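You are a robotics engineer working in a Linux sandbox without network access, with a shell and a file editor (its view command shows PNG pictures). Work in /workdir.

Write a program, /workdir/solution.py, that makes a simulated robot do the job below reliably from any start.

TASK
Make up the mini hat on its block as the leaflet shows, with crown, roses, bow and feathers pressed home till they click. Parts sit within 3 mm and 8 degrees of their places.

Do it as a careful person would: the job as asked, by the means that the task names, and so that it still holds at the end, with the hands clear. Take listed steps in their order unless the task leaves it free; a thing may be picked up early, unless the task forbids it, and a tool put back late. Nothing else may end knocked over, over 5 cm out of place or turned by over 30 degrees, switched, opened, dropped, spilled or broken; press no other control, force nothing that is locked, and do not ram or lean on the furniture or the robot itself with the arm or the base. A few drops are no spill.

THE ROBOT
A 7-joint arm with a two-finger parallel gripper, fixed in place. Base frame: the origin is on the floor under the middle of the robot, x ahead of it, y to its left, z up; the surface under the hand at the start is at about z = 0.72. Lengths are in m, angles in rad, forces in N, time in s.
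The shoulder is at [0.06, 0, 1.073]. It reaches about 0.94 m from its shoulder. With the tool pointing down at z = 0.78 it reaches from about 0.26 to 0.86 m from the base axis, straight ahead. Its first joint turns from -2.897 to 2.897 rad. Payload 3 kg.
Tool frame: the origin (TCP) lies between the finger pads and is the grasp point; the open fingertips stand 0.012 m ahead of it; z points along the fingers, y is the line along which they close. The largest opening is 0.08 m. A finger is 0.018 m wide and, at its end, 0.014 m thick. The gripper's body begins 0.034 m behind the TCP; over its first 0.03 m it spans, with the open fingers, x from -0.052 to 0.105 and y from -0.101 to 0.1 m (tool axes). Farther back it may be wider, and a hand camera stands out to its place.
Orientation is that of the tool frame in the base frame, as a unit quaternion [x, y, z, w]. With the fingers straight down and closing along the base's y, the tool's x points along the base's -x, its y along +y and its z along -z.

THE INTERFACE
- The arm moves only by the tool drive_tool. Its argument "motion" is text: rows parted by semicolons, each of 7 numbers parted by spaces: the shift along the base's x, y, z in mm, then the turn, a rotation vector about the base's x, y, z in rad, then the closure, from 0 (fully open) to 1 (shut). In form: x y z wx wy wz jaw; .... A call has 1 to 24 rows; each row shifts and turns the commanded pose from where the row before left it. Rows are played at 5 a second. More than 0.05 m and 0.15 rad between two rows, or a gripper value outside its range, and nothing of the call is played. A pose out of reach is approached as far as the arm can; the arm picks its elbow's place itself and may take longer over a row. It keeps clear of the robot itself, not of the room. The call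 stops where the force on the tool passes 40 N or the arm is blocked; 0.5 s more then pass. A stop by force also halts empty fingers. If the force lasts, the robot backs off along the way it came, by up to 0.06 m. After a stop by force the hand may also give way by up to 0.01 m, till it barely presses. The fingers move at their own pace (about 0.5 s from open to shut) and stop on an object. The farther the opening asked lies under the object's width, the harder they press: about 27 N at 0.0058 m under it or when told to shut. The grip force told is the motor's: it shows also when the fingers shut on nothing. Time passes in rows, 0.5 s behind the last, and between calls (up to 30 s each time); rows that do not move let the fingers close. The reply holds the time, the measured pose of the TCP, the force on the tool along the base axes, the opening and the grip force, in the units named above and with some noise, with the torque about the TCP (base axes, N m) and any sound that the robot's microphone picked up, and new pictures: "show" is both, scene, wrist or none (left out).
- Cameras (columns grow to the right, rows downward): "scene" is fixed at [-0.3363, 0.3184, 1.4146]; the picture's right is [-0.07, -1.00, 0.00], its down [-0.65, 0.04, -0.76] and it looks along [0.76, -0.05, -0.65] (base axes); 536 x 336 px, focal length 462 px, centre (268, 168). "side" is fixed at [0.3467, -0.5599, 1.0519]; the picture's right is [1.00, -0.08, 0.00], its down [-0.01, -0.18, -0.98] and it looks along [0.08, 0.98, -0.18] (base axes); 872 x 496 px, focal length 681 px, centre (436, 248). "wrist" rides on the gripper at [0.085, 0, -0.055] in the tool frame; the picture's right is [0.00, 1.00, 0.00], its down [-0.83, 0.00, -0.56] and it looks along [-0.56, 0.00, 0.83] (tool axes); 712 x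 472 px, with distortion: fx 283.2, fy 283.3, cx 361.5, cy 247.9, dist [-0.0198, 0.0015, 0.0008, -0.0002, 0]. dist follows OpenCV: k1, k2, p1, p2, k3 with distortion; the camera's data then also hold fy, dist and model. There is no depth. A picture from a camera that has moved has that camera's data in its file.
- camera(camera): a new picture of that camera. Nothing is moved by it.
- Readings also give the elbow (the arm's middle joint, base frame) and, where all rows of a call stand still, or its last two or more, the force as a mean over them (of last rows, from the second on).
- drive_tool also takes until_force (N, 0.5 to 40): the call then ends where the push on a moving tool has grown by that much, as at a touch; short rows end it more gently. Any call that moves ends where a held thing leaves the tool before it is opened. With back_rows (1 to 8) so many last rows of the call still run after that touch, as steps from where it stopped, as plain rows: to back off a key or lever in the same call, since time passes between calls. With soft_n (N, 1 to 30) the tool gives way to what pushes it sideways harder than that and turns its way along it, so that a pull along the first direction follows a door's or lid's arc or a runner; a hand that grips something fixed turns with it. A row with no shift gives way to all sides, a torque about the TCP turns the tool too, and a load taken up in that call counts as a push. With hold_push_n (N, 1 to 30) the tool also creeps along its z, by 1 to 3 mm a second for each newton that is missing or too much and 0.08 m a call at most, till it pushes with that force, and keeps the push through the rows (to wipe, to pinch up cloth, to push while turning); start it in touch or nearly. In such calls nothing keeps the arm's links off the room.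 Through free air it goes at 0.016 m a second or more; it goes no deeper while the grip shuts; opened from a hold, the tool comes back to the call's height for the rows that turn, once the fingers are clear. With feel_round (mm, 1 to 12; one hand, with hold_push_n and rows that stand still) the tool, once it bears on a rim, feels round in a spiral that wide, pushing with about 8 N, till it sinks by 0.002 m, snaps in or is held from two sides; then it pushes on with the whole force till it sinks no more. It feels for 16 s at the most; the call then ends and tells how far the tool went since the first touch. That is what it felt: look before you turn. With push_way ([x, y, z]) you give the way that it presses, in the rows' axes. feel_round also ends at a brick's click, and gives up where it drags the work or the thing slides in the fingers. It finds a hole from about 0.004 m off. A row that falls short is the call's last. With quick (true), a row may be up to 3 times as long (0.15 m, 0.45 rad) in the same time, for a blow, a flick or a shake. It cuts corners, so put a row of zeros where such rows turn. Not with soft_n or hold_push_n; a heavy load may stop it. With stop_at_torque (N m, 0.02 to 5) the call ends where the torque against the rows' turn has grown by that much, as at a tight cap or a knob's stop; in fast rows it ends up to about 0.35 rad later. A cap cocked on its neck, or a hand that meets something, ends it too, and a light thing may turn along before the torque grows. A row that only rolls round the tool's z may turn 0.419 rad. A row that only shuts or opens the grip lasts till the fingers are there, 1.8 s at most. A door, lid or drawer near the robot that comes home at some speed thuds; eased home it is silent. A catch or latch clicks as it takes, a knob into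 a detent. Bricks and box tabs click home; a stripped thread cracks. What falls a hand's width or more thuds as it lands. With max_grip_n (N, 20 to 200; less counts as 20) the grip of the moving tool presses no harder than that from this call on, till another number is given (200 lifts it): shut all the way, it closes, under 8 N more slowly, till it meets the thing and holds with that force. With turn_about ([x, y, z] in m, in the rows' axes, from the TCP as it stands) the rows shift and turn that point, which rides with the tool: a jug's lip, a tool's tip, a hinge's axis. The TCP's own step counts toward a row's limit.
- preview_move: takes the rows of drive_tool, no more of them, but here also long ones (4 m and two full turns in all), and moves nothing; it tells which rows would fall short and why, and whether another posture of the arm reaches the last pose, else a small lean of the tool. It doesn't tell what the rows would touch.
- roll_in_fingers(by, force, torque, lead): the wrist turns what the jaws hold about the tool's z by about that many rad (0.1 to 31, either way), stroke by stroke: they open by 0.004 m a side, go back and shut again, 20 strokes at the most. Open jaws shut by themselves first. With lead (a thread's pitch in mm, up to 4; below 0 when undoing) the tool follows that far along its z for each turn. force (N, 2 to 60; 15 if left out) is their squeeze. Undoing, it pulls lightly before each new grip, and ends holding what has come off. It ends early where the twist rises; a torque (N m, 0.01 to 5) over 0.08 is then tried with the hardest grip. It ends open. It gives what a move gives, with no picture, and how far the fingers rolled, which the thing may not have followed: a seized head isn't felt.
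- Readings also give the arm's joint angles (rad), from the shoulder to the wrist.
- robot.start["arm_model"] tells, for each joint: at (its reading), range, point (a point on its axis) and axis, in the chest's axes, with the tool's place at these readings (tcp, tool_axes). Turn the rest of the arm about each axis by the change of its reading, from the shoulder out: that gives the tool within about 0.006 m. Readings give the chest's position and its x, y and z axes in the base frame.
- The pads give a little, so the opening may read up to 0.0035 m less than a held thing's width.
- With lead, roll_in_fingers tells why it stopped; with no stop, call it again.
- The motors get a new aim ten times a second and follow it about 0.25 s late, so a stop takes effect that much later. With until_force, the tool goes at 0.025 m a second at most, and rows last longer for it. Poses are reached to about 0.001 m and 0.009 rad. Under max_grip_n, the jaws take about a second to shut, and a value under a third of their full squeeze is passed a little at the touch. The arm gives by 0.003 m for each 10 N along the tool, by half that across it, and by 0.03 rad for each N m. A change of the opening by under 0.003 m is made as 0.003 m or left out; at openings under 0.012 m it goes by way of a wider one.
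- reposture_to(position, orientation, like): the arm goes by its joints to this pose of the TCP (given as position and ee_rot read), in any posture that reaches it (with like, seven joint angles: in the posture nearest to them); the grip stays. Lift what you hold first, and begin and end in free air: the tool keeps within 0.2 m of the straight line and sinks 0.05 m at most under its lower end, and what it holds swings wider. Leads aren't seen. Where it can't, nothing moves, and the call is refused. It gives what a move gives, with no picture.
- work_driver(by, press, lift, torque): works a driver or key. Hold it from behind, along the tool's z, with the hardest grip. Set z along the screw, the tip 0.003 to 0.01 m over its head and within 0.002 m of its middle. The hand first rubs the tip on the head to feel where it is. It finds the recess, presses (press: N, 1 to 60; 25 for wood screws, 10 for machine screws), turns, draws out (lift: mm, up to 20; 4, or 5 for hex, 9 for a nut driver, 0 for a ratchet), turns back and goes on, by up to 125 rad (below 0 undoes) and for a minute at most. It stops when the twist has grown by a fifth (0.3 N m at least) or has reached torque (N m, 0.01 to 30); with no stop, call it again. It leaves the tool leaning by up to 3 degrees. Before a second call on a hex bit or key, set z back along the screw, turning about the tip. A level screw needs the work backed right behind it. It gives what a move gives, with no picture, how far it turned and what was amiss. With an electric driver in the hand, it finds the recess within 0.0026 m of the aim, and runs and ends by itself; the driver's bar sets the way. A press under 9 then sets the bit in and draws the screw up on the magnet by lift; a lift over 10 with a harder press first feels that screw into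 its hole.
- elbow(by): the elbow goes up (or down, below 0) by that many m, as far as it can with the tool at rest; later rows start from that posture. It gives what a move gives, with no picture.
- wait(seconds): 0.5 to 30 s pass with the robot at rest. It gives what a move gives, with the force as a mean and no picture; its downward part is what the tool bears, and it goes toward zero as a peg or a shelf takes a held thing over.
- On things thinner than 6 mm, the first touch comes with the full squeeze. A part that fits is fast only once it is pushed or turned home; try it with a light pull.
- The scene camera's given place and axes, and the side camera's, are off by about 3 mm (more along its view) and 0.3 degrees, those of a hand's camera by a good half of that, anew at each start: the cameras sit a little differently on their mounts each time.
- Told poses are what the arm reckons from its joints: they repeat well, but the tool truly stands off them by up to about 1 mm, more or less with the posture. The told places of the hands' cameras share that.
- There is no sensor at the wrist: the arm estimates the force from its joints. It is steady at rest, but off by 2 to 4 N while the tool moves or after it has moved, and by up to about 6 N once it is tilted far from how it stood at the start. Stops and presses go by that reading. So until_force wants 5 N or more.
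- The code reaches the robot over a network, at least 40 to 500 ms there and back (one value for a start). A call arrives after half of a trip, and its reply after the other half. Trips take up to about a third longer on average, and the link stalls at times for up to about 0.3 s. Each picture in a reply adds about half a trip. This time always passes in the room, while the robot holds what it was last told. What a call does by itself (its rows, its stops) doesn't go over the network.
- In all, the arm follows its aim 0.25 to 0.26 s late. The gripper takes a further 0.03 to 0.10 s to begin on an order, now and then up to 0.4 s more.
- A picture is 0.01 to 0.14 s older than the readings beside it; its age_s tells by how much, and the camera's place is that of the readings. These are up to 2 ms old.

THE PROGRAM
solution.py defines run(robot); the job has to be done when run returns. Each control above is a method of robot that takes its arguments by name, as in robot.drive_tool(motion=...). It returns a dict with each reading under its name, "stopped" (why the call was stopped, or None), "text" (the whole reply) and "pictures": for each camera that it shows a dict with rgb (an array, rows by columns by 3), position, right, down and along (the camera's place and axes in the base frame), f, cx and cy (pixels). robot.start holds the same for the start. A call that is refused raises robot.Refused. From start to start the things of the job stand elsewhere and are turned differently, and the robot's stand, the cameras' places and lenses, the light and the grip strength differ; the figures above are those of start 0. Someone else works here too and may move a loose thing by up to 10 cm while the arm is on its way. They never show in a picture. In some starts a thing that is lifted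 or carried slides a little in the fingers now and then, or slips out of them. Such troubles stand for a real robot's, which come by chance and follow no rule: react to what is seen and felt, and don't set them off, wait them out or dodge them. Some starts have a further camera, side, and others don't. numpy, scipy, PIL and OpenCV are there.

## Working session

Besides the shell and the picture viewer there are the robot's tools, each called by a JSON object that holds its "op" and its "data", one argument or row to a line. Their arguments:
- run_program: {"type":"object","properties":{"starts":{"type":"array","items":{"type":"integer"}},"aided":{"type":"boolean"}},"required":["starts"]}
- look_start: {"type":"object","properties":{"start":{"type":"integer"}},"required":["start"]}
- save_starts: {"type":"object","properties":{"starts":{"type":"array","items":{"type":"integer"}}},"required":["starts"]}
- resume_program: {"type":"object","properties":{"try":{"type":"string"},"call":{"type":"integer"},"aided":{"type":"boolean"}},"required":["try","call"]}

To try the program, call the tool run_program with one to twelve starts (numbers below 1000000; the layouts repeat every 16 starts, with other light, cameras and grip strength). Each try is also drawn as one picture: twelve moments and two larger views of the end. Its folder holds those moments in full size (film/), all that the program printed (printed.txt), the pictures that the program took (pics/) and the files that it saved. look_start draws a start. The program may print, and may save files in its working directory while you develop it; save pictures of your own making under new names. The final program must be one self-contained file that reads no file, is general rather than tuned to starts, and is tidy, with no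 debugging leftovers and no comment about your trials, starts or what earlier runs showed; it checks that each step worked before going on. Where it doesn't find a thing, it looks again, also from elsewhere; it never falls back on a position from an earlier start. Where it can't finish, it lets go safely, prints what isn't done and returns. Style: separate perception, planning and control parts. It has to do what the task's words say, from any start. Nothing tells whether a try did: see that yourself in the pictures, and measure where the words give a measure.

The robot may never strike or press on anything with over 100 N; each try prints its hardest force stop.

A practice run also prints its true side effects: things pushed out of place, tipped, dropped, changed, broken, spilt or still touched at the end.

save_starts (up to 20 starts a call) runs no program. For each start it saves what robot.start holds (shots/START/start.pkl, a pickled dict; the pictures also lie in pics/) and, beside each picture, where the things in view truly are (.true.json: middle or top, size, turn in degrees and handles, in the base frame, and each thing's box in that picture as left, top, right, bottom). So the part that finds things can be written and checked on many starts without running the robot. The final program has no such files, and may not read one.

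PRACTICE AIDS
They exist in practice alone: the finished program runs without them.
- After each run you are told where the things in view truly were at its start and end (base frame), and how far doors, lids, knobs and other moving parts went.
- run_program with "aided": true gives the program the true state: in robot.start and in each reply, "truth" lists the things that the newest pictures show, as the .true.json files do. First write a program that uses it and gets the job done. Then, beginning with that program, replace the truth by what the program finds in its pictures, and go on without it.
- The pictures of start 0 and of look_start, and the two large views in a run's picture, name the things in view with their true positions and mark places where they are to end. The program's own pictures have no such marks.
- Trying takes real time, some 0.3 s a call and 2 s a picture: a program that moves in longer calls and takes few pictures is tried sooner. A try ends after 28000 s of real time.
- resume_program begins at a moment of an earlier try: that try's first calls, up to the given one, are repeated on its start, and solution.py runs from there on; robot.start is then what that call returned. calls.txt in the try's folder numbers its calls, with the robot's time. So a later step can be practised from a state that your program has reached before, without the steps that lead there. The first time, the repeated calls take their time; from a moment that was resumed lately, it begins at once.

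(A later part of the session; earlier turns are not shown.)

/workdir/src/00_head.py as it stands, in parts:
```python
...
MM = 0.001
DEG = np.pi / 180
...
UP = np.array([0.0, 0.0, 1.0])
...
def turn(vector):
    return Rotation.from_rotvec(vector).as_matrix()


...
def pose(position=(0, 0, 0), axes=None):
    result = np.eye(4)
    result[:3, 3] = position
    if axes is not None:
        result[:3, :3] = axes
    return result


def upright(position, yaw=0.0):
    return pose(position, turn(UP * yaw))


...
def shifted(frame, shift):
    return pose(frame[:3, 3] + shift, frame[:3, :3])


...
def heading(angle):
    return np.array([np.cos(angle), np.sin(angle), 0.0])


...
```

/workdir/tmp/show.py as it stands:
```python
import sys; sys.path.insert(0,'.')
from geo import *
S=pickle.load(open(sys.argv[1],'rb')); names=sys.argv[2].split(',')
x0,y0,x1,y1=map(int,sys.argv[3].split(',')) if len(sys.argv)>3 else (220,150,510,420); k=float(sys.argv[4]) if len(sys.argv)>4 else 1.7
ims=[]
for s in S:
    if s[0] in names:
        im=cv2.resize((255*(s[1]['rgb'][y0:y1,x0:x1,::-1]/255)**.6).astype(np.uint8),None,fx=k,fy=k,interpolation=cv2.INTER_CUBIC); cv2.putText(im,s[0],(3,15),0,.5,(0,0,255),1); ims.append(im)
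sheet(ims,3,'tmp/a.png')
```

{"op": "run_program", "data": {
  "starts": [0,1,2,3,4,5,6,7],
  "aided": true
}}

```text
start 0: the program ran to its end; ended at 20 s after 37 calls; force stops 0; side effects: none; picture: runs/015_start0/film.png
truly, at the start (base frame, m): hat block middle [0.374, 0.213, 0.749], turned -43.0 degrees; straw hat brim middle [0.195, 0.391, 0.729], turned -80.0 degrees; hat band middle [0.275, 0.565, 0.726], turned 63.0 degrees; pearl hatpin middle [0.4, 0.526, 0.725], turned -23.0 degrees; straw hat crown middle [0.53, 0.323, 0.743], turned -170.0 degrees; hat feather middle [0.645, 0.273, 0.799], turned -43.0 degrees; hat rose middle [0.562, 0.104, 0.769], turned -43.0 degrees; hat rose middle [0.559, 0.189, 0.769], turned -43.0 degrees; hat rose middle [0.518, 0.145, 0.769], turned -43.0 degrees; hat bow middle [0.603, 0.149, 0.768], turned -43.0 degrees; hat feather middle [0.689, 0.232, 0.799], turned -43.0 degrees; trimmings block middle [0.601, 0.191, 0.742], turned -43.0 degrees
truly, at the end (base frame, m): hat block middle [0.374, 0.213, 0.749], turned -43.0 degrees; straw hat brim middle [0.195, 0.391, 0.729], turned -80.0 degrees; hat band middle [0.275, 0.565, 0.726], turned 63.0 degrees; pearl hatpin middle [0.4, 0.526, 0.725], turned -23.0 degrees; straw hat crown middle [0.53, 0.323, 0.743], turned -170.0 degrees; hat feather middle [0.645, 0.273, 0.799], turned -43.0 degrees; hat rose middle [0.562, 0.104, 0.769], turned -43.0 degrees; hat rose middle [0.559, 0.189, 0.769], turned -43.0 degrees; hat rose middle [0.518, 0.145, 0.769], turned -43.0 degrees; hat bow middle [0.603, 0.149, 0.768], turned -43.0 degrees; hat feather middle [0.689, 0.232, 0.799], turned -43.0 degrees; trimmings block middle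 [0.601, 0.191, 0.742], turned -43.0 degrees

start 1: the program ran to its end; ended at 23 s after 37 calls; force stops 0; side effects: none; picture: runs/015_start1/film.png
truly, at the start (base frame, m): hat block middle [0.425, 0.431, 0.749], turned -3.0 degrees; straw hat brim middle [0.207, 0.518, 0.729], turned 65.0 degrees; hat band middle [0.282, 0.736, 0.726], turned -78.0 degrees; pearl hatpin middle [0.376, 0.264, 0.725], turned 114.0 degrees; straw hat crown middle [0.309, 0.311, 0.743], turned 33.0 degrees; hat feather middle [0.617, 0.365, 0.799], turned -46.0 degrees; hat rose middle [0.523, 0.202, 0.769], turned -46.0 degrees; hat rose middle [0.525, 0.287, 0.769], turned -46.0 degrees; hat rose middle [0.482, 0.246, 0.769], turned -46.0 degrees; hat bow middle [0.566, 0.244, 0.768], turned -46.0 degrees; hat feather middle [0.658, 0.322, 0.799], turned -46.0 degrees; trimmings block middle [0.567, 0.286, 0.742], turned -46.0 degrees; mini hat leaflet middle [0.559, 0.621, 0.853], turned -46.0 degrees
truly, at the end (base frame, m): hat block middle [0.425, 0.431, 0.749], turned -3.0 degrees; straw hat brim middle [0.207, 0.518, 0.729], turned 65.0 degrees; hat band middle [0.282, 0.736, 0.726], turned -78.0 degrees; pearl hatpin middle [0.376, 0.264, 0.725], turned 114.0 degrees; straw hat crown middle [0.309, 0.311, 0.743], turned 33.0 degrees; hat feather middle [0.617, 0.365, 0.799], turned -46.0 degrees; hat rose middle [0.523, 0.202, 0.769], turned -46.0 degrees; hat rose middle [0.525, 0.287, 0.769], turned -46.0 degrees; hat rose middle [0.482, 0.246, 0.769], turned -46.0 degrees; hat bow middle [0.566, 0.244, 0.768], turned -46.0 degrees; hat feather middle [0.658, 0.322, 0.799], turned -46.0 degrees; trimmings block middle [0.567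, 0.286, 0.742], turned -46.0 degrees; mini hat leaflet middle [0.559, 0.621, 0.853], turned -46.0 degrees

start 2: the program ran to its end; ended at 30 s after 37 calls; force stops 0; side effects: none; picture: runs/015_start2/film.png
truly, at the start (base frame, m): hat block middle [0.316, 0.468, 0.749], turned -165.0 degrees; straw hat brim middle [0.046, 0.618, 0.729], turned -139.0 degrees; hat band middle [0.122, 0.494, 0.726], turned 72.0 degrees; pearl hatpin middle [0.229, 0.315, 0.725], turned 39.0 degrees; straw hat crown middle [0.185, 0.388, 0.743], turned 73.0 degrees; hat feather middle [0.498, 0.42, 0.799], turned -50.0 degrees; hat rose middle [0.395, 0.263, 0.769], turned -50.0 degrees; hat rose middle [0.402, 0.348, 0.769], turned -50.0 degrees; hat rose middle [0.356, 0.309, 0.769], turned -50.0 degrees; hat bow middle [0.441, 0.302, 0.768], turned -50.0 degrees; hat feather middle [0.537, 0.374, 0.799], turned -50.0 degrees; trimmings block middle [0.444, 0.344, 0.742], turned -50.0 degrees
truly, at the end (base frame, m): hat block middle [0.316, 0.468, 0.749], turned -165.0 degrees; straw hat brim middle [0.046, 0.618, 0.729], turned -139.0 degrees; hat band middle [0.122, 0.494, 0.726], turned 72.0 degrees; pearl hatpin middle [0.229, 0.315, 0.725], turned 39.0 degrees; straw hat crown middle [0.185, 0.388, 0.743], turned 73.0 degrees; hat feather middle [0.498, 0.42, 0.799], turned -50.0 degrees; hat rose middle [0.395, 0.263, 0.769], turned -50.0 degrees; hat rose middle [0.402, 0.348, 0.769], turned -50.0 degrees; hat rose middle [0.356, 0.309, 0.769], turned -50.0 degrees; hat bow middle [0.441, 0.302, 0.768], turned -50.0 degrees; hat feather middle [0.537, 0.374, 0.799], turned -50.0 degrees; trimmings block middle [0.444, 0.344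, 0.742], turned -50.0 degrees

start 3: the program ran to its end; ended at 38 s after 37 calls; force stops 0; side effects: none; picture: runs/015_start3/film.png
truly, at the start (base frame, m): hat block middle [0.446, 0.291, 0.749], turned 160.0 degrees; straw hat brim middle [0.158, 0.485, 0.729], turned 160.0 degrees; hat band middle [0.28, 0.34, 0.726], turned -177.0 degrees; pearl hatpin middle [0.54, 0.381, 0.725], turned 144.0 degrees; straw hat crown middle [0.344, 0.441, 0.743], turned -12.0 degrees; hat feather middle [0.607, 0.245, 0.799], turned -42.0 degrees; hat rose middle [0.527, 0.075, 0.769], turned -42.0 degrees; hat rose middle [0.522, 0.16, 0.769], turned -42.0 degrees; hat rose middle [0.482, 0.115, 0.769], turned -42.0 degrees; hat bow middle [0.567, 0.12, 0.768], turned -42.0 degrees; hat feather middle [0.652, 0.205, 0.799], turned -42.0 degrees; trimmings block middle [0.564, 0.163, 0.742], turned -42.0 degrees; mini hat leaflet middle [0.596, 0.532, 0.853], turned -45.0 degrees
truly, at the end (base frame, m): hat block middle [0.446, 0.291, 0.749], turned 160.0 degrees; straw hat brim middle [0.158, 0.485, 0.729], turned 160.0 degrees; hat band middle [0.28, 0.34, 0.726], turned -177.0 degrees; pearl hatpin middle [0.54, 0.381, 0.725], turned 144.0 degrees; straw hat crown middle [0.344, 0.441, 0.743], turned -12.0 degrees; hat feather middle [0.607, 0.245, 0.799], turned -42.0 degrees; hat rose middle [0.527, 0.075, 0.769], turned -42.0 degrees; hat rose middle [0.522, 0.16, 0.769], turned -42.0 degrees; hat rose middle [0.482, 0.115, 0.769], turned -42.0 degrees; hat bow middle [0.567, 0.12, 0.768], turned -42.0 degrees; hat feather middle [0.652, 0.205, 0.799], turned -42.0 degrees; trimmings block middle [0.564, 0.163, 0.742],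 turned -42.0 degrees

start 4: the program ran to its end; ended at 34 s after 37 calls; force stops 0; side effects: none; picture: runs/015_start4/film.png
truly, at the start (base frame, m): hat block middle [0.362, 0.442, 0.749], turned 82.0 degrees; straw hat brim middle [0.155, 0.55, 0.729], turned -90.0 degrees; hat band middle [0.257, 0.692, 0.726], turned -168.0 degrees; pearl hatpin middle [0.551, 0.194, 0.725], turned -65.0 degrees; straw hat crown middle [0.287, 0.317, 0.743], turned -145.0 degrees; hat feather middle [0.542, 0.384, 0.799], turned -41.0 degrees; hat rose middle [0.464, 0.213, 0.769], turned -41.0 degrees; hat rose middle [0.458, 0.298, 0.769], turned -41.0 degrees; hat rose middle [0.418, 0.253, 0.769], turned -41.0 degrees; hat bow middle [0.503, 0.259, 0.768], turned -41.0 degrees; hat feather middle [0.587, 0.345, 0.799], turned -41.0 degrees; little balloon middle [-0.032, 0.689, 0.763], turned -45.0 degrees; little balloon middle [0.01, 0.732, 0.763], turned -45.0 degrees; brass pole middle [-0.076, 0.733, 0.788], turned -45.0 degrees; brass pole middle [-0.033, 0.776, 0.788], turned -45.0 degrees; little balloon middle [0.053, 0.774, 0.763], turned -45.0 degrees
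truly, at the end (base frame, m): hat block middle [0.362, 0.442, 0.749], turned 82.0 degrees; straw hat brim middle [0.155, 0.55, 0.729], turned -90.0 degrees; hat band middle [0.257, 0.692, 0.726], turned -168.0 degrees; pearl hatpin middle [0.551, 0.194, 0.725], turned -65.0 degrees; straw hat crown middle [0.287, 0.317, 0.743], turned -145.0 degrees; hat feather middle [0.542, 0.384, 0.799], turned -41.0 degrees; hat rose middle [0.464, 0.213, 0.769], turned -41.0 degrees; hat rose middle [0.458, 0.298, 0.769], turned -41.0 degrees; hat rose middle [0.418, 0.253, 0.769], turned -41.0 degrees; hat bow middle [0.503, 0.259, 0.768], turned -41.0 degrees; hat feather middle [0.587, 0.345, 0.799], turned -41.0 degrees; little balloon middle [-0.032, 0.689, 0.763], turned -45.0 degrees; little balloon middle [0.01, 0.732, 0.763], turned -45.0 degrees; brass pole middle [-0.076, 0.733, 0.788], turned -45.0 degrees; brass pole middle [-0.033, 0.776, 0.788], turned -45.0 degrees; little balloon middle [0.053, 0.774, 0.763], turned -45.0 degrees

start 5: the program ran to its end; ended at 23 s after 37 calls; force stops 0; side effects: none; picture: runs/015_start5/film.png
truly, at the start (base frame, m): hat block middle [0.194, 0.453, 0.749], turned 126.0 degrees; straw hat brim middle [-0.032, 0.419, 0.729], turned 19.0 degrees; hat band middle [0.022, 0.6, 0.726], turned 105.0 degrees; pearl hatpin middle [0.308, 0.378, 0.725], turned -28.0 degrees; straw hat crown middle [0.249, 0.596, 0.743], turned 56.0 degrees; hat feather middle [0.361, 0.625, 0.799], turned 22.0 degrees; hat rose middle [0.476, 0.477, 0.769], turned 22.0 degrees; hat rose middle [0.398, 0.511, 0.769], turned 22.0 degrees; hat rose middle [0.42, 0.455, 0.769], turned 22.0 degrees; hat bow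 middle [0.454, 0.533, 0.768], turned 22.0 degrees; hat feather middle [0.416, 0.647, 0.799], turned 22.0 degrees
truly, at the end (base frame, m): hat block middle [0.194, 0.453, 0.749], turned 126.0 degrees; straw hat brim middle [-0.032, 0.419, 0.729], turned 19.0 degrees; hat band middle [0.022, 0.6, 0.726], turned 105.0 degrees; pearl hatpin middle [0.308, 0.378, 0.725], turned -28.0 degrees; straw hat crown middle [0.249, 0.596, 0.743], turned 56.0 degrees; hat feather middle [0.361, 0.625, 0.799], turned 22.0 degrees; hat rose middle [0.476, 0.477, 0.769], turned 22.0 degrees; hat rose middle [0.398, 0.511, 0.769], turned 22.0 degrees; hat rose middle [0.42, 0.455, 0.769], turned 22.0 degrees; hat bow middle [0.454, 0.533, 0.768], turned 22.0 degrees; hat feather middle [0.416, 0.647, 0.799], turned 22.0 degrees; trimmings block middle [0.415, 0.55, 0.742], turned 22.0 degrees

start 6: the program ran to its end; ended at 26 s after 37 calls; force stops 0; side effects: none; picture: runs/015_start6/film.png
truly, at the start (base frame, m): hat block middle [0.457, -0.017, 0.749], turned 89.0 degrees; straw hat brim middle [0.483, 0.339, 0.729], turned 60.0 degrees; hat band middle [0.658, 0.221, 0.726], turned -73.0 degrees; pearl hatpin middle [0.673, 0.005, 0.725], turned 5.0 degrees; straw hat crown middle [0.629, 0.115, 0.743], turned -92.0 degrees; hat feather middle [0.672, -0.139, 0.799], turned -78.0 degrees; hat rose middle [0.507, -0.228, 0.769], turned -78.0 degrees; hat rose middle [0.554, -0.157, 0.769], turned -78.0 degrees; hat rose middle [0.495, -0.169, 0.769], turned -78.0 degrees; hat bow middle [0.566, -0.215, 0.768], turned -78.0 degrees; hat feather middle [0.685, -0.198, 0.799], turned -78.0 degrees; mini hat leaflet middle [0.843,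 0.04, 0.853], turned -91.0 degrees; trimmings block middle [0.589, -0.18, 0.742], turned -78.0 degrees
truly, at the end (base frame, m): hat block middle [0.457, -0.017, 0.749], turned 89.0 degrees; straw hat brim middle [0.483, 0.339, 0.729], turned 60.0 degrees; hat band middle [0.658, 0.221, 0.726], turned -73.0 degrees; pearl hatpin middle [0.673, 0.005, 0.725], turned 5.0 degrees; straw hat crown middle [0.629, 0.115, 0.743], turned -92.0 degrees; hat feather middle [0.672, -0.139, 0.799], turned -78.0 degrees; hat rose middle [0.507, -0.228, 0.769], turned -78.0 degrees; hat rose middle [0.554, -0.157, 0.769], turned -78.0 degrees; hat rose middle [0.495, -0.169, 0.769], turned -78.0 degrees; hat bow middle [0.566, -0.215, 0.768], turned -78.0 degrees; hat feather middle [0.685, -0.198, 0.799], turned -78.0 degrees; trimmings block middle [0.589, -0.18, 0.742], turned -78.0 degrees

start 7: the program ran to its end; ended at 27 s after 37 calls; force stops 0; side effects: none; picture: runs/015_start7/film.png
truly, at the start (base frame, m): hat block middle [0.377, 0.398, 0.749], turned 132.0 degrees; straw hat brim middle [0.218, 0.556, 0.729], turned 54.0 degrees; hat band middle [0.387, 0.744, 0.726], turned -93.0 degrees; pearl hatpin middle [0.407, 0.293, 0.725], turned 115.0 degrees; straw hat crown middle [0.489, 0.537, 0.743], turned -49.0 degrees; hat feather middle [0.604, 0.332, 0.799], turned -24.0 degrees; hat rose middle [0.58, 0.146, 0.769], turned -24.0 degrees; hat rose middle [0.55, 0.225, 0.769], turned -24.0 degrees; hat rose middle [0.525, 0.17, 0.769], turned -24.0 degrees; hat bow middle [0.604, 0.201, 0.768], turned -24.0 degrees; hat feather middle [0.659, 0.308, 0.799], turned -24.0 degrees
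truly, at the end (base frame, m): hat block middle [0.377, 0.398, 0.749], turned 132.0 degrees; straw hat brim middle [0.218, 0.556, 0.729], turned 54.0 degrees; hat band middle [0.387, 0.744, 0.726], turned -93.0 degrees; pearl hatpin middle [0.407, 0.293, 0.725], turned 115.0 degrees; straw hat crown middle [0.489, 0.537, 0.743], turned -49.0 degrees; hat feather middle [0.604, 0.332, 0.799], turned -24.0 degrees; hat rose middle [0.58, 0.146, 0.769], turned -24.0 degrees; hat rose middle [0.55, 0.225, 0.769], turned -24.0 degrees; hat rose middle [0.525, 0.17, 0.769], turned -24.0 degrees; hat bow middle [0.604, 0.201, 0.768], turned -24.0 degrees; hat feather middle [0.659, 0.308, 0.799], turned -24.0 degrees; trimmings block middle [0.589, 0.24, 0.742], turned -24.0 degrees; mini hat leaflet middle [0.647, 0.603, 0.853], turned -43.0 degrees
```

{"op": "run_program", "data": {
  "starts": [8,9,10,11,12,13,14,15],
  "aided": true
}}

```text
start 8: the program ran to its end; ended at 23 s after 37 calls; force stops 0; side effects: none; picture: runs/016_start8/film.png
truly, at the start (base frame, m): hat block middle [0.429, 0.314, 0.749], turned -166.0 degrees; straw hat brim middle [0.212, 0.423, 0.729], turned 31.0 degrees; hat band middle [0.293, 0.715, 0.726], turned 165.0 degrees; pearl hatpin middle [0.474, 0.094, 0.725], turned -122.0 degrees; straw hat crown middle [0.342, 0.529, 0.743], turned -64.0 degrees; hat feather middle [0.66, 0.312, 0.799], turned -53.0 degrees; hat rose middle [0.549, 0.161, 0.769], turned -53.0 degrees; hat rose middle [0.561, 0.245, 0.769], turned -53.0 degrees; hat rose middle [0.513, 0.209, 0.769], turned -53.0 degrees; hat bow middle [0.597, 0.197, 0.768], turned -53.0 degrees; hat feather middle [0.697, 0.264, 0.799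], turned -53.0 degrees; trimmings block middle [0.603, 0.239, 0.742], turned -53.0 degrees
truly, at the end (base frame, m): hat block middle [0.429, 0.314, 0.749], turned -166.0 degrees; straw hat brim middle [0.212, 0.423, 0.729], turned 31.0 degrees; hat band middle [0.293, 0.715, 0.726], turned 165.0 degrees; pearl hatpin middle [0.474, 0.094, 0.725], turned -122.0 degrees; straw hat crown middle [0.342, 0.529, 0.743], turned -64.0 degrees; hat feather middle [0.66, 0.312, 0.799], turned -53.0 degrees; hat rose middle [0.549, 0.161, 0.769], turned -53.0 degrees; hat rose middle [0.561, 0.245, 0.769], turned -53.0 degrees; hat rose middle [0.513, 0.209, 0.769], turned -53.0 degrees; hat bow middle [0.597, 0.197, 0.768], turned -53.0 degrees; hat feather middle [0.697, 0.264, 0.799], turned -53.0 degrees; trimmings block middle [0.603, 0.239, 0.742], turned -53.0 degrees; mini hat leaflet middle [0.615, 0.575, 0.853], turned -45.0 degrees

start 9: the program ran to its end; ended at 31 s after 37 calls; force stops 0; side effects: none; picture: runs/016_start9/film.png
truly, at the start (base frame, m): hat block middle [0.089, 0.654, 0.749], turned -180.0 degrees; straw hat brim middle [-0.104, 0.616, 0.729], turned -28.0 degrees; hat band middle [0.102, 0.529, 0.726], turned 131.0 degrees; pearl hatpin middle [0.337, 0.795, 0.725], turned 66.0 degrees; straw hat crown middle [0.206, 0.559, 0.743], turned 66.0 degrees; hat feather middle [0.297, 0.697, 0.799], turned 13.0 degrees; hat rose middle [0.389, 0.534, 0.769], turned 13.0 degrees; hat rose middle [0.317, 0.579, 0.769], turned 13.0 degrees; hat rose middle [0.331, 0.52, 0.769], turned 13.0 degrees; hat bow middle [0.376, 0.592, 0.768], turned 13.0 degrees; hat feather middle [0.355, 0.711, 0.799], turned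 13.0 degrees; little balloon middle [-0.31, 0.565, 0.763], turned 0.0 degrees; little balloon middle [-0.31, 0.625, 0.763], turned 0.0 degrees; brass pole middle [-0.372, 0.565, 0.788], turned 0.0 degrees; brass pole middle [-0.372, 0.625, 0.788], turned 0.0 degrees; little balloon middle [-0.31, 0.685, 0.763], turned 0.0 degrees
truly, at the end (base frame, m): hat block middle [0.089, 0.654, 0.749], turned -180.0 degrees; straw hat brim middle [-0.104, 0.616, 0.729], turned -28.0 degrees; hat band middle [0.102, 0.529, 0.726], turned 131.0 degrees; pearl hatpin middle [0.337, 0.795, 0.725], turned 66.0 degrees; straw hat crown middle [0.206, 0.559, 0.743], turned 66.0 degrees; hat feather middle [0.297, 0.697, 0.799], turned 13.0 degrees; hat rose middle [0.389, 0.534, 0.769], turned 13.0 degrees; hat rose middle [0.317, 0.579, 0.769], turned 13.0 degrees; hat rose middle [0.331, 0.52, 0.769], turned 13.0 degrees; hat bow middle [0.376, 0.592, 0.768], turned 13.0 degrees; hat feather middle [0.355, 0.711, 0.799], turned 13.0 degrees; little balloon middle [-0.31, 0.565, 0.763], turned 0.0 degrees; brass pole middle [-0.372, 0.565, 0.788], turned 0.0 degrees; little balloon middle [-0.31, 0.625, 0.763], turned 0.0 degrees; brass pole middle [-0.372, 0.625, 0.788], turned 0.0 degrees; little balloon middle [-0.31, 0.685, 0.763], turned 0.0 degrees

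start 10: the program ran to its end; ended at 23 s after 37 calls; force stops 0; side effects: none; picture: runs/016_start10/film.png
truly, at the start (base frame, m): hat block middle [0.229, 0.363, 0.749], turned 42.0 degrees; straw hat brim middle [0.075, 0.528, 0.729], turned 62.0 degrees; hat band middle [0.185, 0.644, 0.726], turned -71.0 degrees; pearl hatpin middle [0.411, 0.524, 0.725], turned -145.0 degrees; straw hat crown middle [0.367, 0.452, 0.743], turned -118.0 degrees; hat feather middle [0.456, 0.407, 0.799], turned -46.0 degrees; hat rose middle [0.362, 0.244, 0.769], turned -46.0 degrees; hat rose middle [0.364, 0.329, 0.769], turned -46.0 degrees; hat rose middle [0.321, 0.288, 0.769], turned -46.0 degrees; hat bow middle [0.406, 0.286, 0.768], turned -46.0 degrees; hat feather middle [0.498, 0.363, 0.799], turned -46.0 degrees; trimmings block middle [0.407, 0.328, 0.742], turned -46.0 degrees
truly, at the end (base frame, m): hat block middle [0.229, 0.363, 0.749], turned 42.0 degrees; straw hat brim middle [0.075, 0.528, 0.729], turned 62.0 degrees; hat band middle [0.185, 0.644, 0.726], turned -71.0 degrees; pearl hatpin middle [0.411, 0.524, 0.725], turned -145.0 degrees; straw hat crown middle [0.367, 0.452, 0.743], turned -118.0 degrees; hat feather middle [0.456, 0.407, 0.799], turned -46.0 degrees; hat rose middle [0.362, 0.244, 0.769], turned -46.0 degrees; hat rose middle [0.364, 0.329, 0.769], turned -46.0 degrees; hat rose middle [0.321, 0.288, 0.769], turned -46.0 degrees; hat bow middle [0.406, 0.286, 0.768], turned -46.0 degrees; hat feather middle [0.498, 0.363, 0.799], turned -46.0 degrees; trimmings block middle [0.407, 0.328, 0.742], turned -46.0 degrees

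start 11: the program ran to its end; ended at 40 s after 37 calls; force stops 0; side effects: none; picture: runs/016_start11/film.png
truly, at the start (base frame, m): hat block middle [0.431, 0.328, 0.749], turned -75.0 degrees; straw hat brim middle [0.295, 0.498, 0.729], turned -51.0 degrees; hat band middle [0.527, 0.515, 0.726], turned 125.0 degrees; pearl hatpin middle [0.714, 0.362, 0.725], turned -97.0 degrees; straw hat crown middle [0.282, 0.684, 0.743], turned 74.0 degrees; hat feather middle [0.645, 0.294, 0.799], turned -36.0 degrees; hat rose middle [0.581, 0.118, 0.769], turned -36.0 degrees; hat rose middle [0.568, 0.202, 0.769], turned -36.0 degrees; hat rose middle [0.533, 0.154, 0.769], turned -36.0 degrees; hat bow middle [0.617, 0.167, 0.768], turned -36.0 degrees; hat feather middle [0.694, 0.259, 0.799], turned -36.0 degrees; little balloon middle [0.074, 0.654, 0.763], turned -45.0 degrees; little balloon middle [0.117, 0.697, 0.763], turned -45.0 degrees; brass pole middle [0.03, 0.698, 0.788], turned -45.0 degrees; little balloon middle [0.159, 0.739, 0.763], turned -45.0 degrees; brass pole middle [0.073, 0.74, 0.788], turned -45.0 degrees
truly, at the end (base frame, m): hat block middle [0.431, 0.328, 0.749], turned -75.0 degrees; straw hat brim middle [0.295, 0.498, 0.729], turned -51.0 degrees; hat band middle [0.527, 0.515, 0.726], turned 125.0 degrees; pearl hatpin middle [0.714, 0.362, 0.725], turned -97.0 degrees; straw hat crown middle [0.282, 0.684, 0.743], turned 74.0 degrees; hat feather middle [0.645, 0.294, 0.799], turned -36.0 degrees; hat rose middle [0.581, 0.118, 0.769], turned -36.0 degrees; hat rose middle [0.568, 0.202, 0.769], turned -36.0 degrees; hat rose middle [0.533, 0.154, 0.769], turned -36.0 degrees; hat bow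 middle [0.617, 0.167, 0.768], turned -36.0 degrees; hat feather middle [0.694, 0.259, 0.799], turned -36.0 degrees; little balloon middle [0.074, 0.654, 0.763], turned -45.0 degrees; brass pole middle [0.03, 0.698, 0.788], turned -45.0 degrees; little balloon middle [0.117, 0.697, 0.763], turned -45.0 degrees; brass pole middle [0.073, 0.74, 0.788], turned -45.0 degrees; little balloon middle [0.159, 0.739, 0.763], turned -45.0 degrees

start 12: the program ran to its end; ended at 23 s after 37 calls; force stops 0; side effects: none; picture: runs/016_start12/film.png
truly, at the start (base frame, m): hat block middle [0.468, 0.465, 0.749], turned -92.0 degrees; straw hat brim middle [0.556, 0.719, 0.729], turned -7.0 degrees; hat band middle [0.635, 0.473, 0.726], turned -19.0 degrees; pearl hatpin middle [0.64, 0.316, 0.725], turned 160.0 degrees; straw hat crown middle [0.375, 0.61, 0.743], turned 63.0 degrees; hat feather middle [0.573, 0.2, 0.799], turned -108.0 degrees; hat rose middle [0.385, 0.204, 0.769], turned -108.0 degrees; hat rose middle [0.461, 0.243, 0.769], turned -108.0 degrees; hat rose middle [0.403, 0.262, 0.769], turned -108.0 degrees; hat bow middle [0.442, 0.186, 0.768], turned -108.0 degrees; hat feather middle [0.555, 0.143, 0.799], turned -108.0 degrees; trimmings block middle [0.48, 0.206, 0.742], turned -108.0 degrees; mini hat leaflet middle [0.793, 0.377, 0.853], turned -92.0 degrees
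truly, at the end (base frame, m): hat block middle [0.468, 0.465, 0.749], turned -92.0 degrees; straw hat brim middle [0.556, 0.719, 0.729], turned -7.0 degrees; hat band middle [0.635, 0.473, 0.726], turned -19.0 degrees; pearl hatpin middle [0.64, 0.316, 0.725], turned 160.0 degrees; straw hat crown middle [0.375, 0.61, 0.743], turned 63.0 degrees; hat feather middle [0.573, 0.2, 0.799], turned -108.0 degrees; hat rose middle [0.385, 0.204, 0.769], turned -108.0 degrees; hat rose middle [0.461, 0.243, 0.769], turned -108.0 degrees; hat rose middle [0.403, 0.262, 0.769], turned -108.0 degrees; hat bow middle [0.442, 0.186, 0.768], turned -108.0 degrees; hat feather middle [0.555, 0.143, 0.799], turned -108.0 degrees; trimmings block middle [0.48, 0.206, 0.742], turned -108.0 degrees

start 13: the program ran to its end; ended at 27 s after 37 calls; force stops 0; side effects: none; picture: runs/016_start13/film.png
truly, at the start (base frame, m): hat block middle [0.529, 0.336, 0.749], turned 113.0 degrees; straw hat brim middle [0.273, 0.527, 0.729], turned 136.0 degrees; hat band middle [0.393, 0.62, 0.726], turned -99.0 degrees; pearl hatpin middle [0.799, 0.259, 0.725], turned -156.0 degrees; straw hat crown middle [0.646, 0.394, 0.743], turned 141.0 degrees; hat feather middle [0.709, 0.277, 0.799], turned -39.0 degrees; hat rose middle [0.636, 0.104, 0.769], turned -39.0 degrees; hat rose middle [0.628, 0.188, 0.769], turned -39.0 degrees; hat rose middle [0.59, 0.141, 0.769], turned -39.0 degrees; hat bow middle [0.674, 0.15, 0.768], turned -39.0 degrees; hat feather middle [0.756, 0.239, 0.799], turned -39.0 degrees; little balloon middle [0.109, 0.619, 0.763], turned -45.0 degrees; little balloon middle [0.152, 0.661, 0.763], turned -45.0 degrees; brass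 pole middle [0.066, 0.663, 0.788], turned -45.0 degrees; little balloon middle [0.194, 0.704, 0.763], turned -45.0 degrees; brass pole middle [0.108, 0.705, 0.788], turned -45.0 degrees
truly, at the end (base frame, m): hat block middle [0.529, 0.336, 0.749], turned 113.0 degrees; straw hat brim middle [0.273, 0.527, 0.729], turned 136.0 degrees; hat band middle [0.393, 0.62, 0.726], turned -99.0 degrees; pearl hatpin middle [0.799, 0.259, 0.725], turned -156.0 degrees; straw hat crown middle [0.646, 0.394, 0.743], turned 141.0 degrees; hat feather middle [0.709, 0.277, 0.799], turned -39.0 degrees; hat rose middle [0.636, 0.104, 0.769], turned -39.0 degrees; hat rose middle [0.628, 0.188, 0.769], turned -39.0 degrees; hat rose middle [0.59, 0.141, 0.769], turned -39.0 degrees; hat bow middle [0.674, 0.15, 0.768], turned -39.0 degrees; hat feather middle [0.756, 0.239, 0.799], turned -39.0 degrees; little balloon middle [0.109, 0.619, 0.763], turned -45.0 degrees; brass pole middle [0.066, 0.663, 0.788], turned -45.0 degrees; little balloon middle [0.152, 0.661, 0.763], turned -45.0 degrees; brass pole middle [0.108, 0.705, 0.788], turned -45.0 degrees; little balloon middle [0.194, 0.704, 0.763], turned -45.0 degrees

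start 14: the program ran to its end; ended at 25 s after 37 calls; force stops 0; side effects: none; picture: runs/016_start14/film.png
truly, at the start (base frame, m): hat block middle [0.582, 0.368, 0.749], turned -116.0 degrees; straw hat brim middle [0.355, 0.467, 0.729], turned -43.0 degrees; hat band middle [0.522, 0.527, 0.726], turned 48.0 degrees; pearl hatpin middle [0.816, 0.162, 0.725], turned 176.0 degrees; straw hat crown middle [0.732, 0.395, 0.743], turned 149.0 degrees; hat feather middle [0.745, 0.253, 0.799], turned -48.0 degrees; hat rose middle [0.647, 0.093, 0.769], turned -48.0 degrees; hat rose middle [0.652, 0.178, 0.769], turned -48.0 degrees; hat rose middle [0.607, 0.138, 0.769], turned -48.0 degrees; hat bow middle [0.692, 0.133, 0.768], turned -48.0 degrees; hat feather middle [0.786, 0.209, 0.799], turned -48.0 degrees; little balloon middle [0.18, 0.619, 0.763], turned -45.0 degrees; little balloon middle [0.223, 0.661, 0.763], turned -45.0 degrees; little balloon middle [0.265, 0.704, 0.763], turned -45.0 degrees; brass pole middle [0.136, 0.663, 0.788], turned -45.0 degrees; little balloon middle [0.308, 0.746, 0.763], turned -45.0 degrees
truly, at the end (base frame, m): hat block middle [0.582, 0.368, 0.749], turned -116.0 degrees; straw hat brim middle [0.355, 0.467, 0.729], turned -43.0 degrees; hat band middle [0.522, 0.527, 0.726], turned 48.0 degrees; pearl hatpin middle [0.816, 0.162, 0.725], turned 176.0 degrees; straw hat crown middle [0.732, 0.395, 0.743], turned 149.0 degrees; hat feather middle [0.745, 0.253, 0.799], turned -48.0 degrees; hat rose middle [0.647, 0.093, 0.769], turned -48.0 degrees; hat rose middle [0.652, 0.178, 0.769], turned -48.0 degrees; hat rose middle [0.607, 0.138, 0.769], turned -48.0 degrees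; hat bow middle [0.692, 0.133, 0.768], turned -48.0 degrees; hat feather middle [0.786, 0.209, 0.799], turned -48.0 degrees; little balloon middle [0.18, 0.619, 0.763], turned -45.0 degrees; little balloon middle [0.223, 0.661, 0.763], turned -45.0 degrees; brass pole middle [0.136, 0.663, 0.788], turned -45.0 degrees; brass pole middle [0.179, 0.705, 0.788], turned -45.0 degrees; little balloon middle [0.265, 0.704, 0.763], turned -45.0 degrees

start 15: the program ran to its end; ended at 22 s after 37 calls; force stops 0; side effects: none; picture: runs/016_start15/film.png
truly, at the start (base frame, m): hat block middle [0.39, 0.35, 0.749], turned 140.0 degrees; straw hat brim middle [0.201, 0.482, 0.729], turned -122.0 degrees; hat band middle [0.22, 0.705, 0.726], turned -167.0 degrees; pearl hatpin middle [0.545, 0.435, 0.725], turned -122.0 degrees; straw hat crown middle [0.337, 0.591, 0.743], turned -47.0 degrees; hat feather middle [0.575, 0.305, 0.799], turned -59.0 degrees; hat rose middle [0.448, 0.167, 0.769], turned -59.0 degrees; hat rose middle [0.469, 0.249, 0.769], turned -59.0 degrees; hat rose middle [0.417, 0.218, 0.769], turned -59.0 degrees; hat bow middle [0.5, 0.198, 0.768], turned -59.0 degrees; hat feather middle [0.606, 0.253, 0.799], turned -59.0 degrees; trimmings block middle [0.51, 0.239, 0.742], turned -59.0 degrees
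truly, at the end (base frame, m): hat block middle [0.39, 0.35, 0.749], turned 140.0 degrees; straw hat brim middle [0.201, 0.482, 0.729], turned -122.0 degrees; hat band middle [0.22, 0.705, 0.726], turned -167.0 degrees; pearl hatpin middle [0.545, 0.435, 0.725], turned -122.0 degrees; straw hat crown middle [0.337, 0.591, 0.743], turned -47.0 degrees; hat feather middle [0.575, 0.305, 0.799], turned -59.0 degrees; hat rose middle [0.448, 0.167, 0.769], turned -59.0 degrees; hat rose middle [0.469, 0.249, 0.769], turned -59.0 degrees; hat rose middle [0.417, 0.218, 0.769], turned -59.0 degrees; hat bow middle [0.5, 0.198, 0.768], turned -59.0 degrees; hat feather middle [0.606, 0.253, 0.799], turned -59.0 degrees; trimmings block middle [0.51, 0.239, 0.742], turned -59.0 degrees
```

```bash
cd /workdir; grep -c skip runs/01[56]_*/log.txt | tr '\n' ' '; grep -l 'stopped\|out of reach' runs/01[56]_*/log.txt; ls runs/015_start0
```

```text
runs/015_start0/log.txt:0 runs/015_start1/log.txt:0 runs/015_start2/log.txt:0 runs/015_start3/log.txt:0 runs/015_start4/log.txt:0 runs/015_start5/log.txt:0 runs/015_start6/log.txt:0 runs/015_start7/log.txt:0 runs/016_start10/log.txt:0 runs/016_start11/log.txt:0 runs/016_start12/log.txt:0 runs/016_start13/log.txt:0 runs/016_start14/log.txt:0 runs/016_start15/log.txt:0 runs/016_start8/log.txt:0 runs/016_start9/log.txt:0 runs/016_start9/log.txt
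calls.txt
film
film.png
log.txt
pics
printed.txt
solution.py
survey.pkl
```

```bash
cd /workdir && grep 'stopped\|out of reach' runs/016_start9/log.txt | cut -c1-420; cat > dev.py <<'EOF'
"""development helpers: loads the concatenated sources as a module"""
import glob,json,pickle,sys,time,types,os
import numpy as np, cv2
np.set_printoptions(precision=2,suppress=True,linewidth=170)
_src=''.join(open(f).read() for f in sorted(glob.glob('/workdir/src/[0-9]*.py')))
open('/workdir/tmp/cat.py','w').write(_src)
exec(compile(_src,'/workdir/tmp/cat.py','exec'))
def sheet(ims,cols,name='/workdir/tmp/a.png'):
    H=max(i.shape[0] for i in ims);W=max(i.shape[1] for i in ims)
    ims=[np.pad(i,((0,H-i.shape[0]),(0,W-i.shape[1]),(0,0))) for i in ims]
    while len(ims)%cols: ims.append(np.zeros_like(ims[0]))
    cv2.imwrite(name,np.vstack([np.hstack(ims[r:r+cols]) for r in range(0,len(ims),cols)]))
def raw_truth(s):
    th={}
    for f in glob.glob(f'/workdir/shots/{s}/pics/*.true.json'):
        for t in json.load(open(f))['things']: th[(t['name'],tuple(t['centre']))]=t
    return list(th.values())
def true_poses(s):
    T=raw_truth(s%16); out={}
    for t in T:
        c=np.array(t['centre']); y=t['yaw']*DEG; n=t['name']
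        for k,nm in (('block','hat block'),('brim','straw hat brim'),('crown','straw hat crown'),('band','hat band')):
            if n==nm: out[k]=upright([c[0],c[1],.72],y)
        if n=='pearl hatpin':
            a=heading(y+np.pi/2); out['pin']=pose([*(c-a*.0175)[:2],.7275],turn(UP*(y-np.pi/2))@turn([0,82*DEG,0]))
        if n=='hat bow':
            F=upright([c[0],c[1],.764],y); F=F@pose([-.03,.03,0]); out['rack']=shifted(F,-UP*.044)
            for k,(x,yy) in {'red rose':(30,-90),'yellow rose':(-30,-90),'pink rose':(-30,-30),'bow':(30,-30),'left feather':(-30,90),'right feather':(30,90)}.items(): out[k]=F@pose([x*MM,yy*MM,0])
    return out
def survey_data(s):
    return pickle.load(open(glob.glob(f'/workdir/runs/01[56]_start{s}/survey.pkl')[0],'rb'))
def gam(rgb,g=.65): return (255*(rgb[...,::-1]/255)**g).astype(np.uint8)
def overlay(view,uv,k=3,box=None,pad=15,cols=None):
    x0,y0,x1,y1=box if box else (max(0,int(uv[:,0].min()-pad)),max(0,int(uv[:,1].min()-pad)),int(uv[:,0].max()+pad),int(uv[:,1].max()+pad))
    im=cv2.resize(gam(view.rgb[y0:y1,x0:x1]),None,fx=k,fy=k,interpolation=cv2.INTER_CUBIC)
    for i,p in enumerate(uv): cv2.circle(im,tuple(np.round(((p-[x0,y0])+.5)*k-.5).astype(int)),1,(0,255,0) if cols is None else cols[i],-1)
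    return im
EOF
cat > tmp/a.py <<'EOF'
import sys; sys.path.insert(0,'.')
from dev import *
ims=[]
for s in (9,12,13):
    S,_=survey_data(s)
    for i in (1,4,7,10): ims.append(cv2.resize(S[i]['rgb'][...,::-1],None,fx=.55,fy=.55,interpolation=cv2.INTER_AREA))
sheet(ims,4)
EOF
python3 tmp/a.py
```

```text
 t 3.2 p [-0.2262, 0.4743, 1.0597] F [0.1, 2.7, -1.3] T [-0.3, 0.15, -0.06] gap 0.08 0.1 q [2.231, 0.028, -0.119, 2.066, 0.005, 1.044, 1.593]  {'out of reach, approached as far as the arm can': "row 5 (row 5: the arm would meet the robot's body; short by 0.005 m and 0.07 rad)"}
```

View /workdir/tmp/a.png

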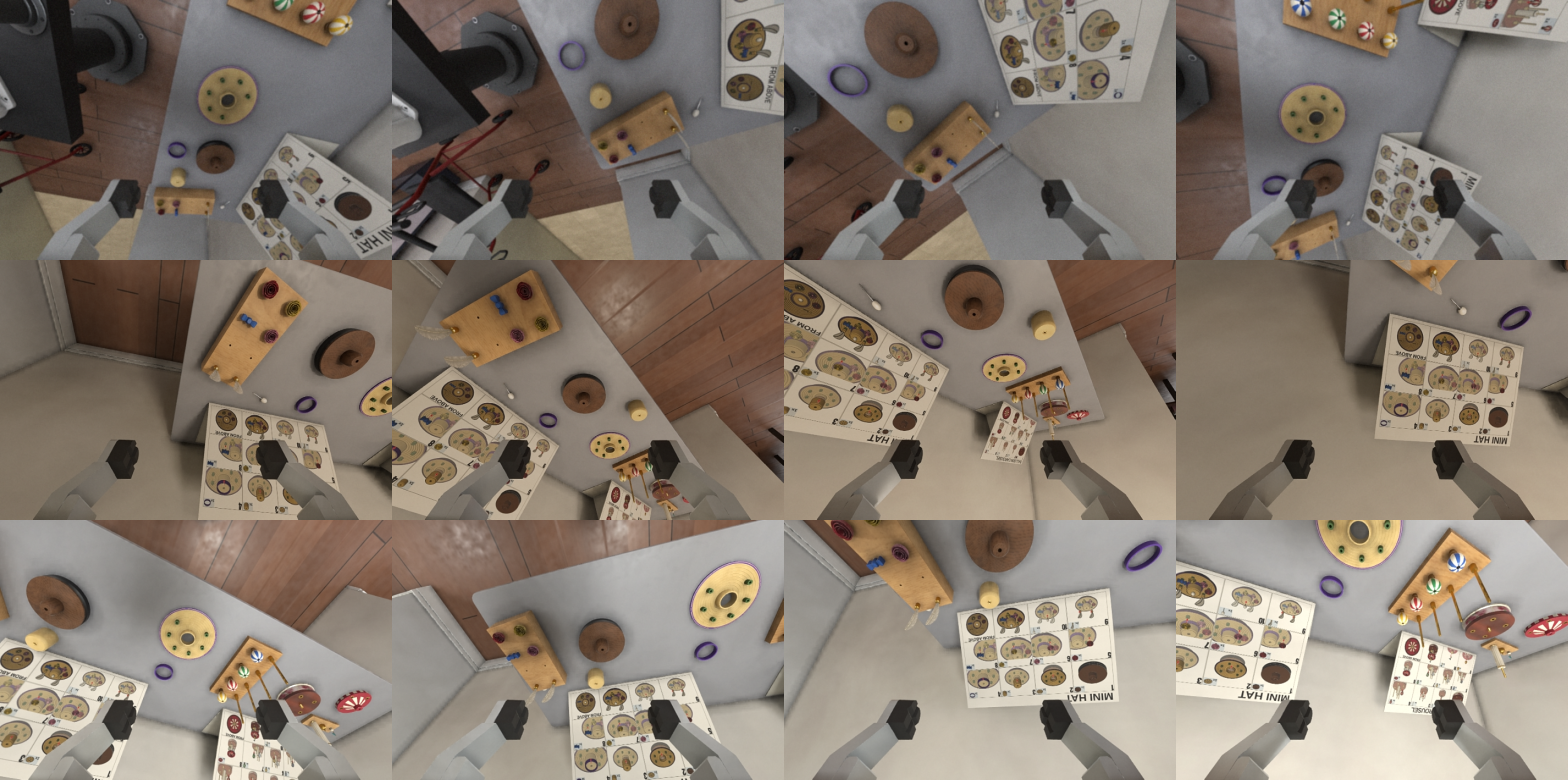

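```bash
cd /workdir && python3 tmp/show.py runs/011_start6/close.pkl bow_pre,bow_hover,feather_pre,feather_hover 270,70,460,420 1.9; python3 - <<'EOF'
import cv2,numpy as np
a=cv2.imread('/workdir/tmp/a.png'); h=a.shape[0]//2
cv2.imwrite('/workdir/tmp/a.png',cv2.resize(np.hstack([a[:h],a[h:]]),None,fx=.8,fy=.8,interpolation=cv2.INTER_AREA))
EOF
```

```text
(no output)
```

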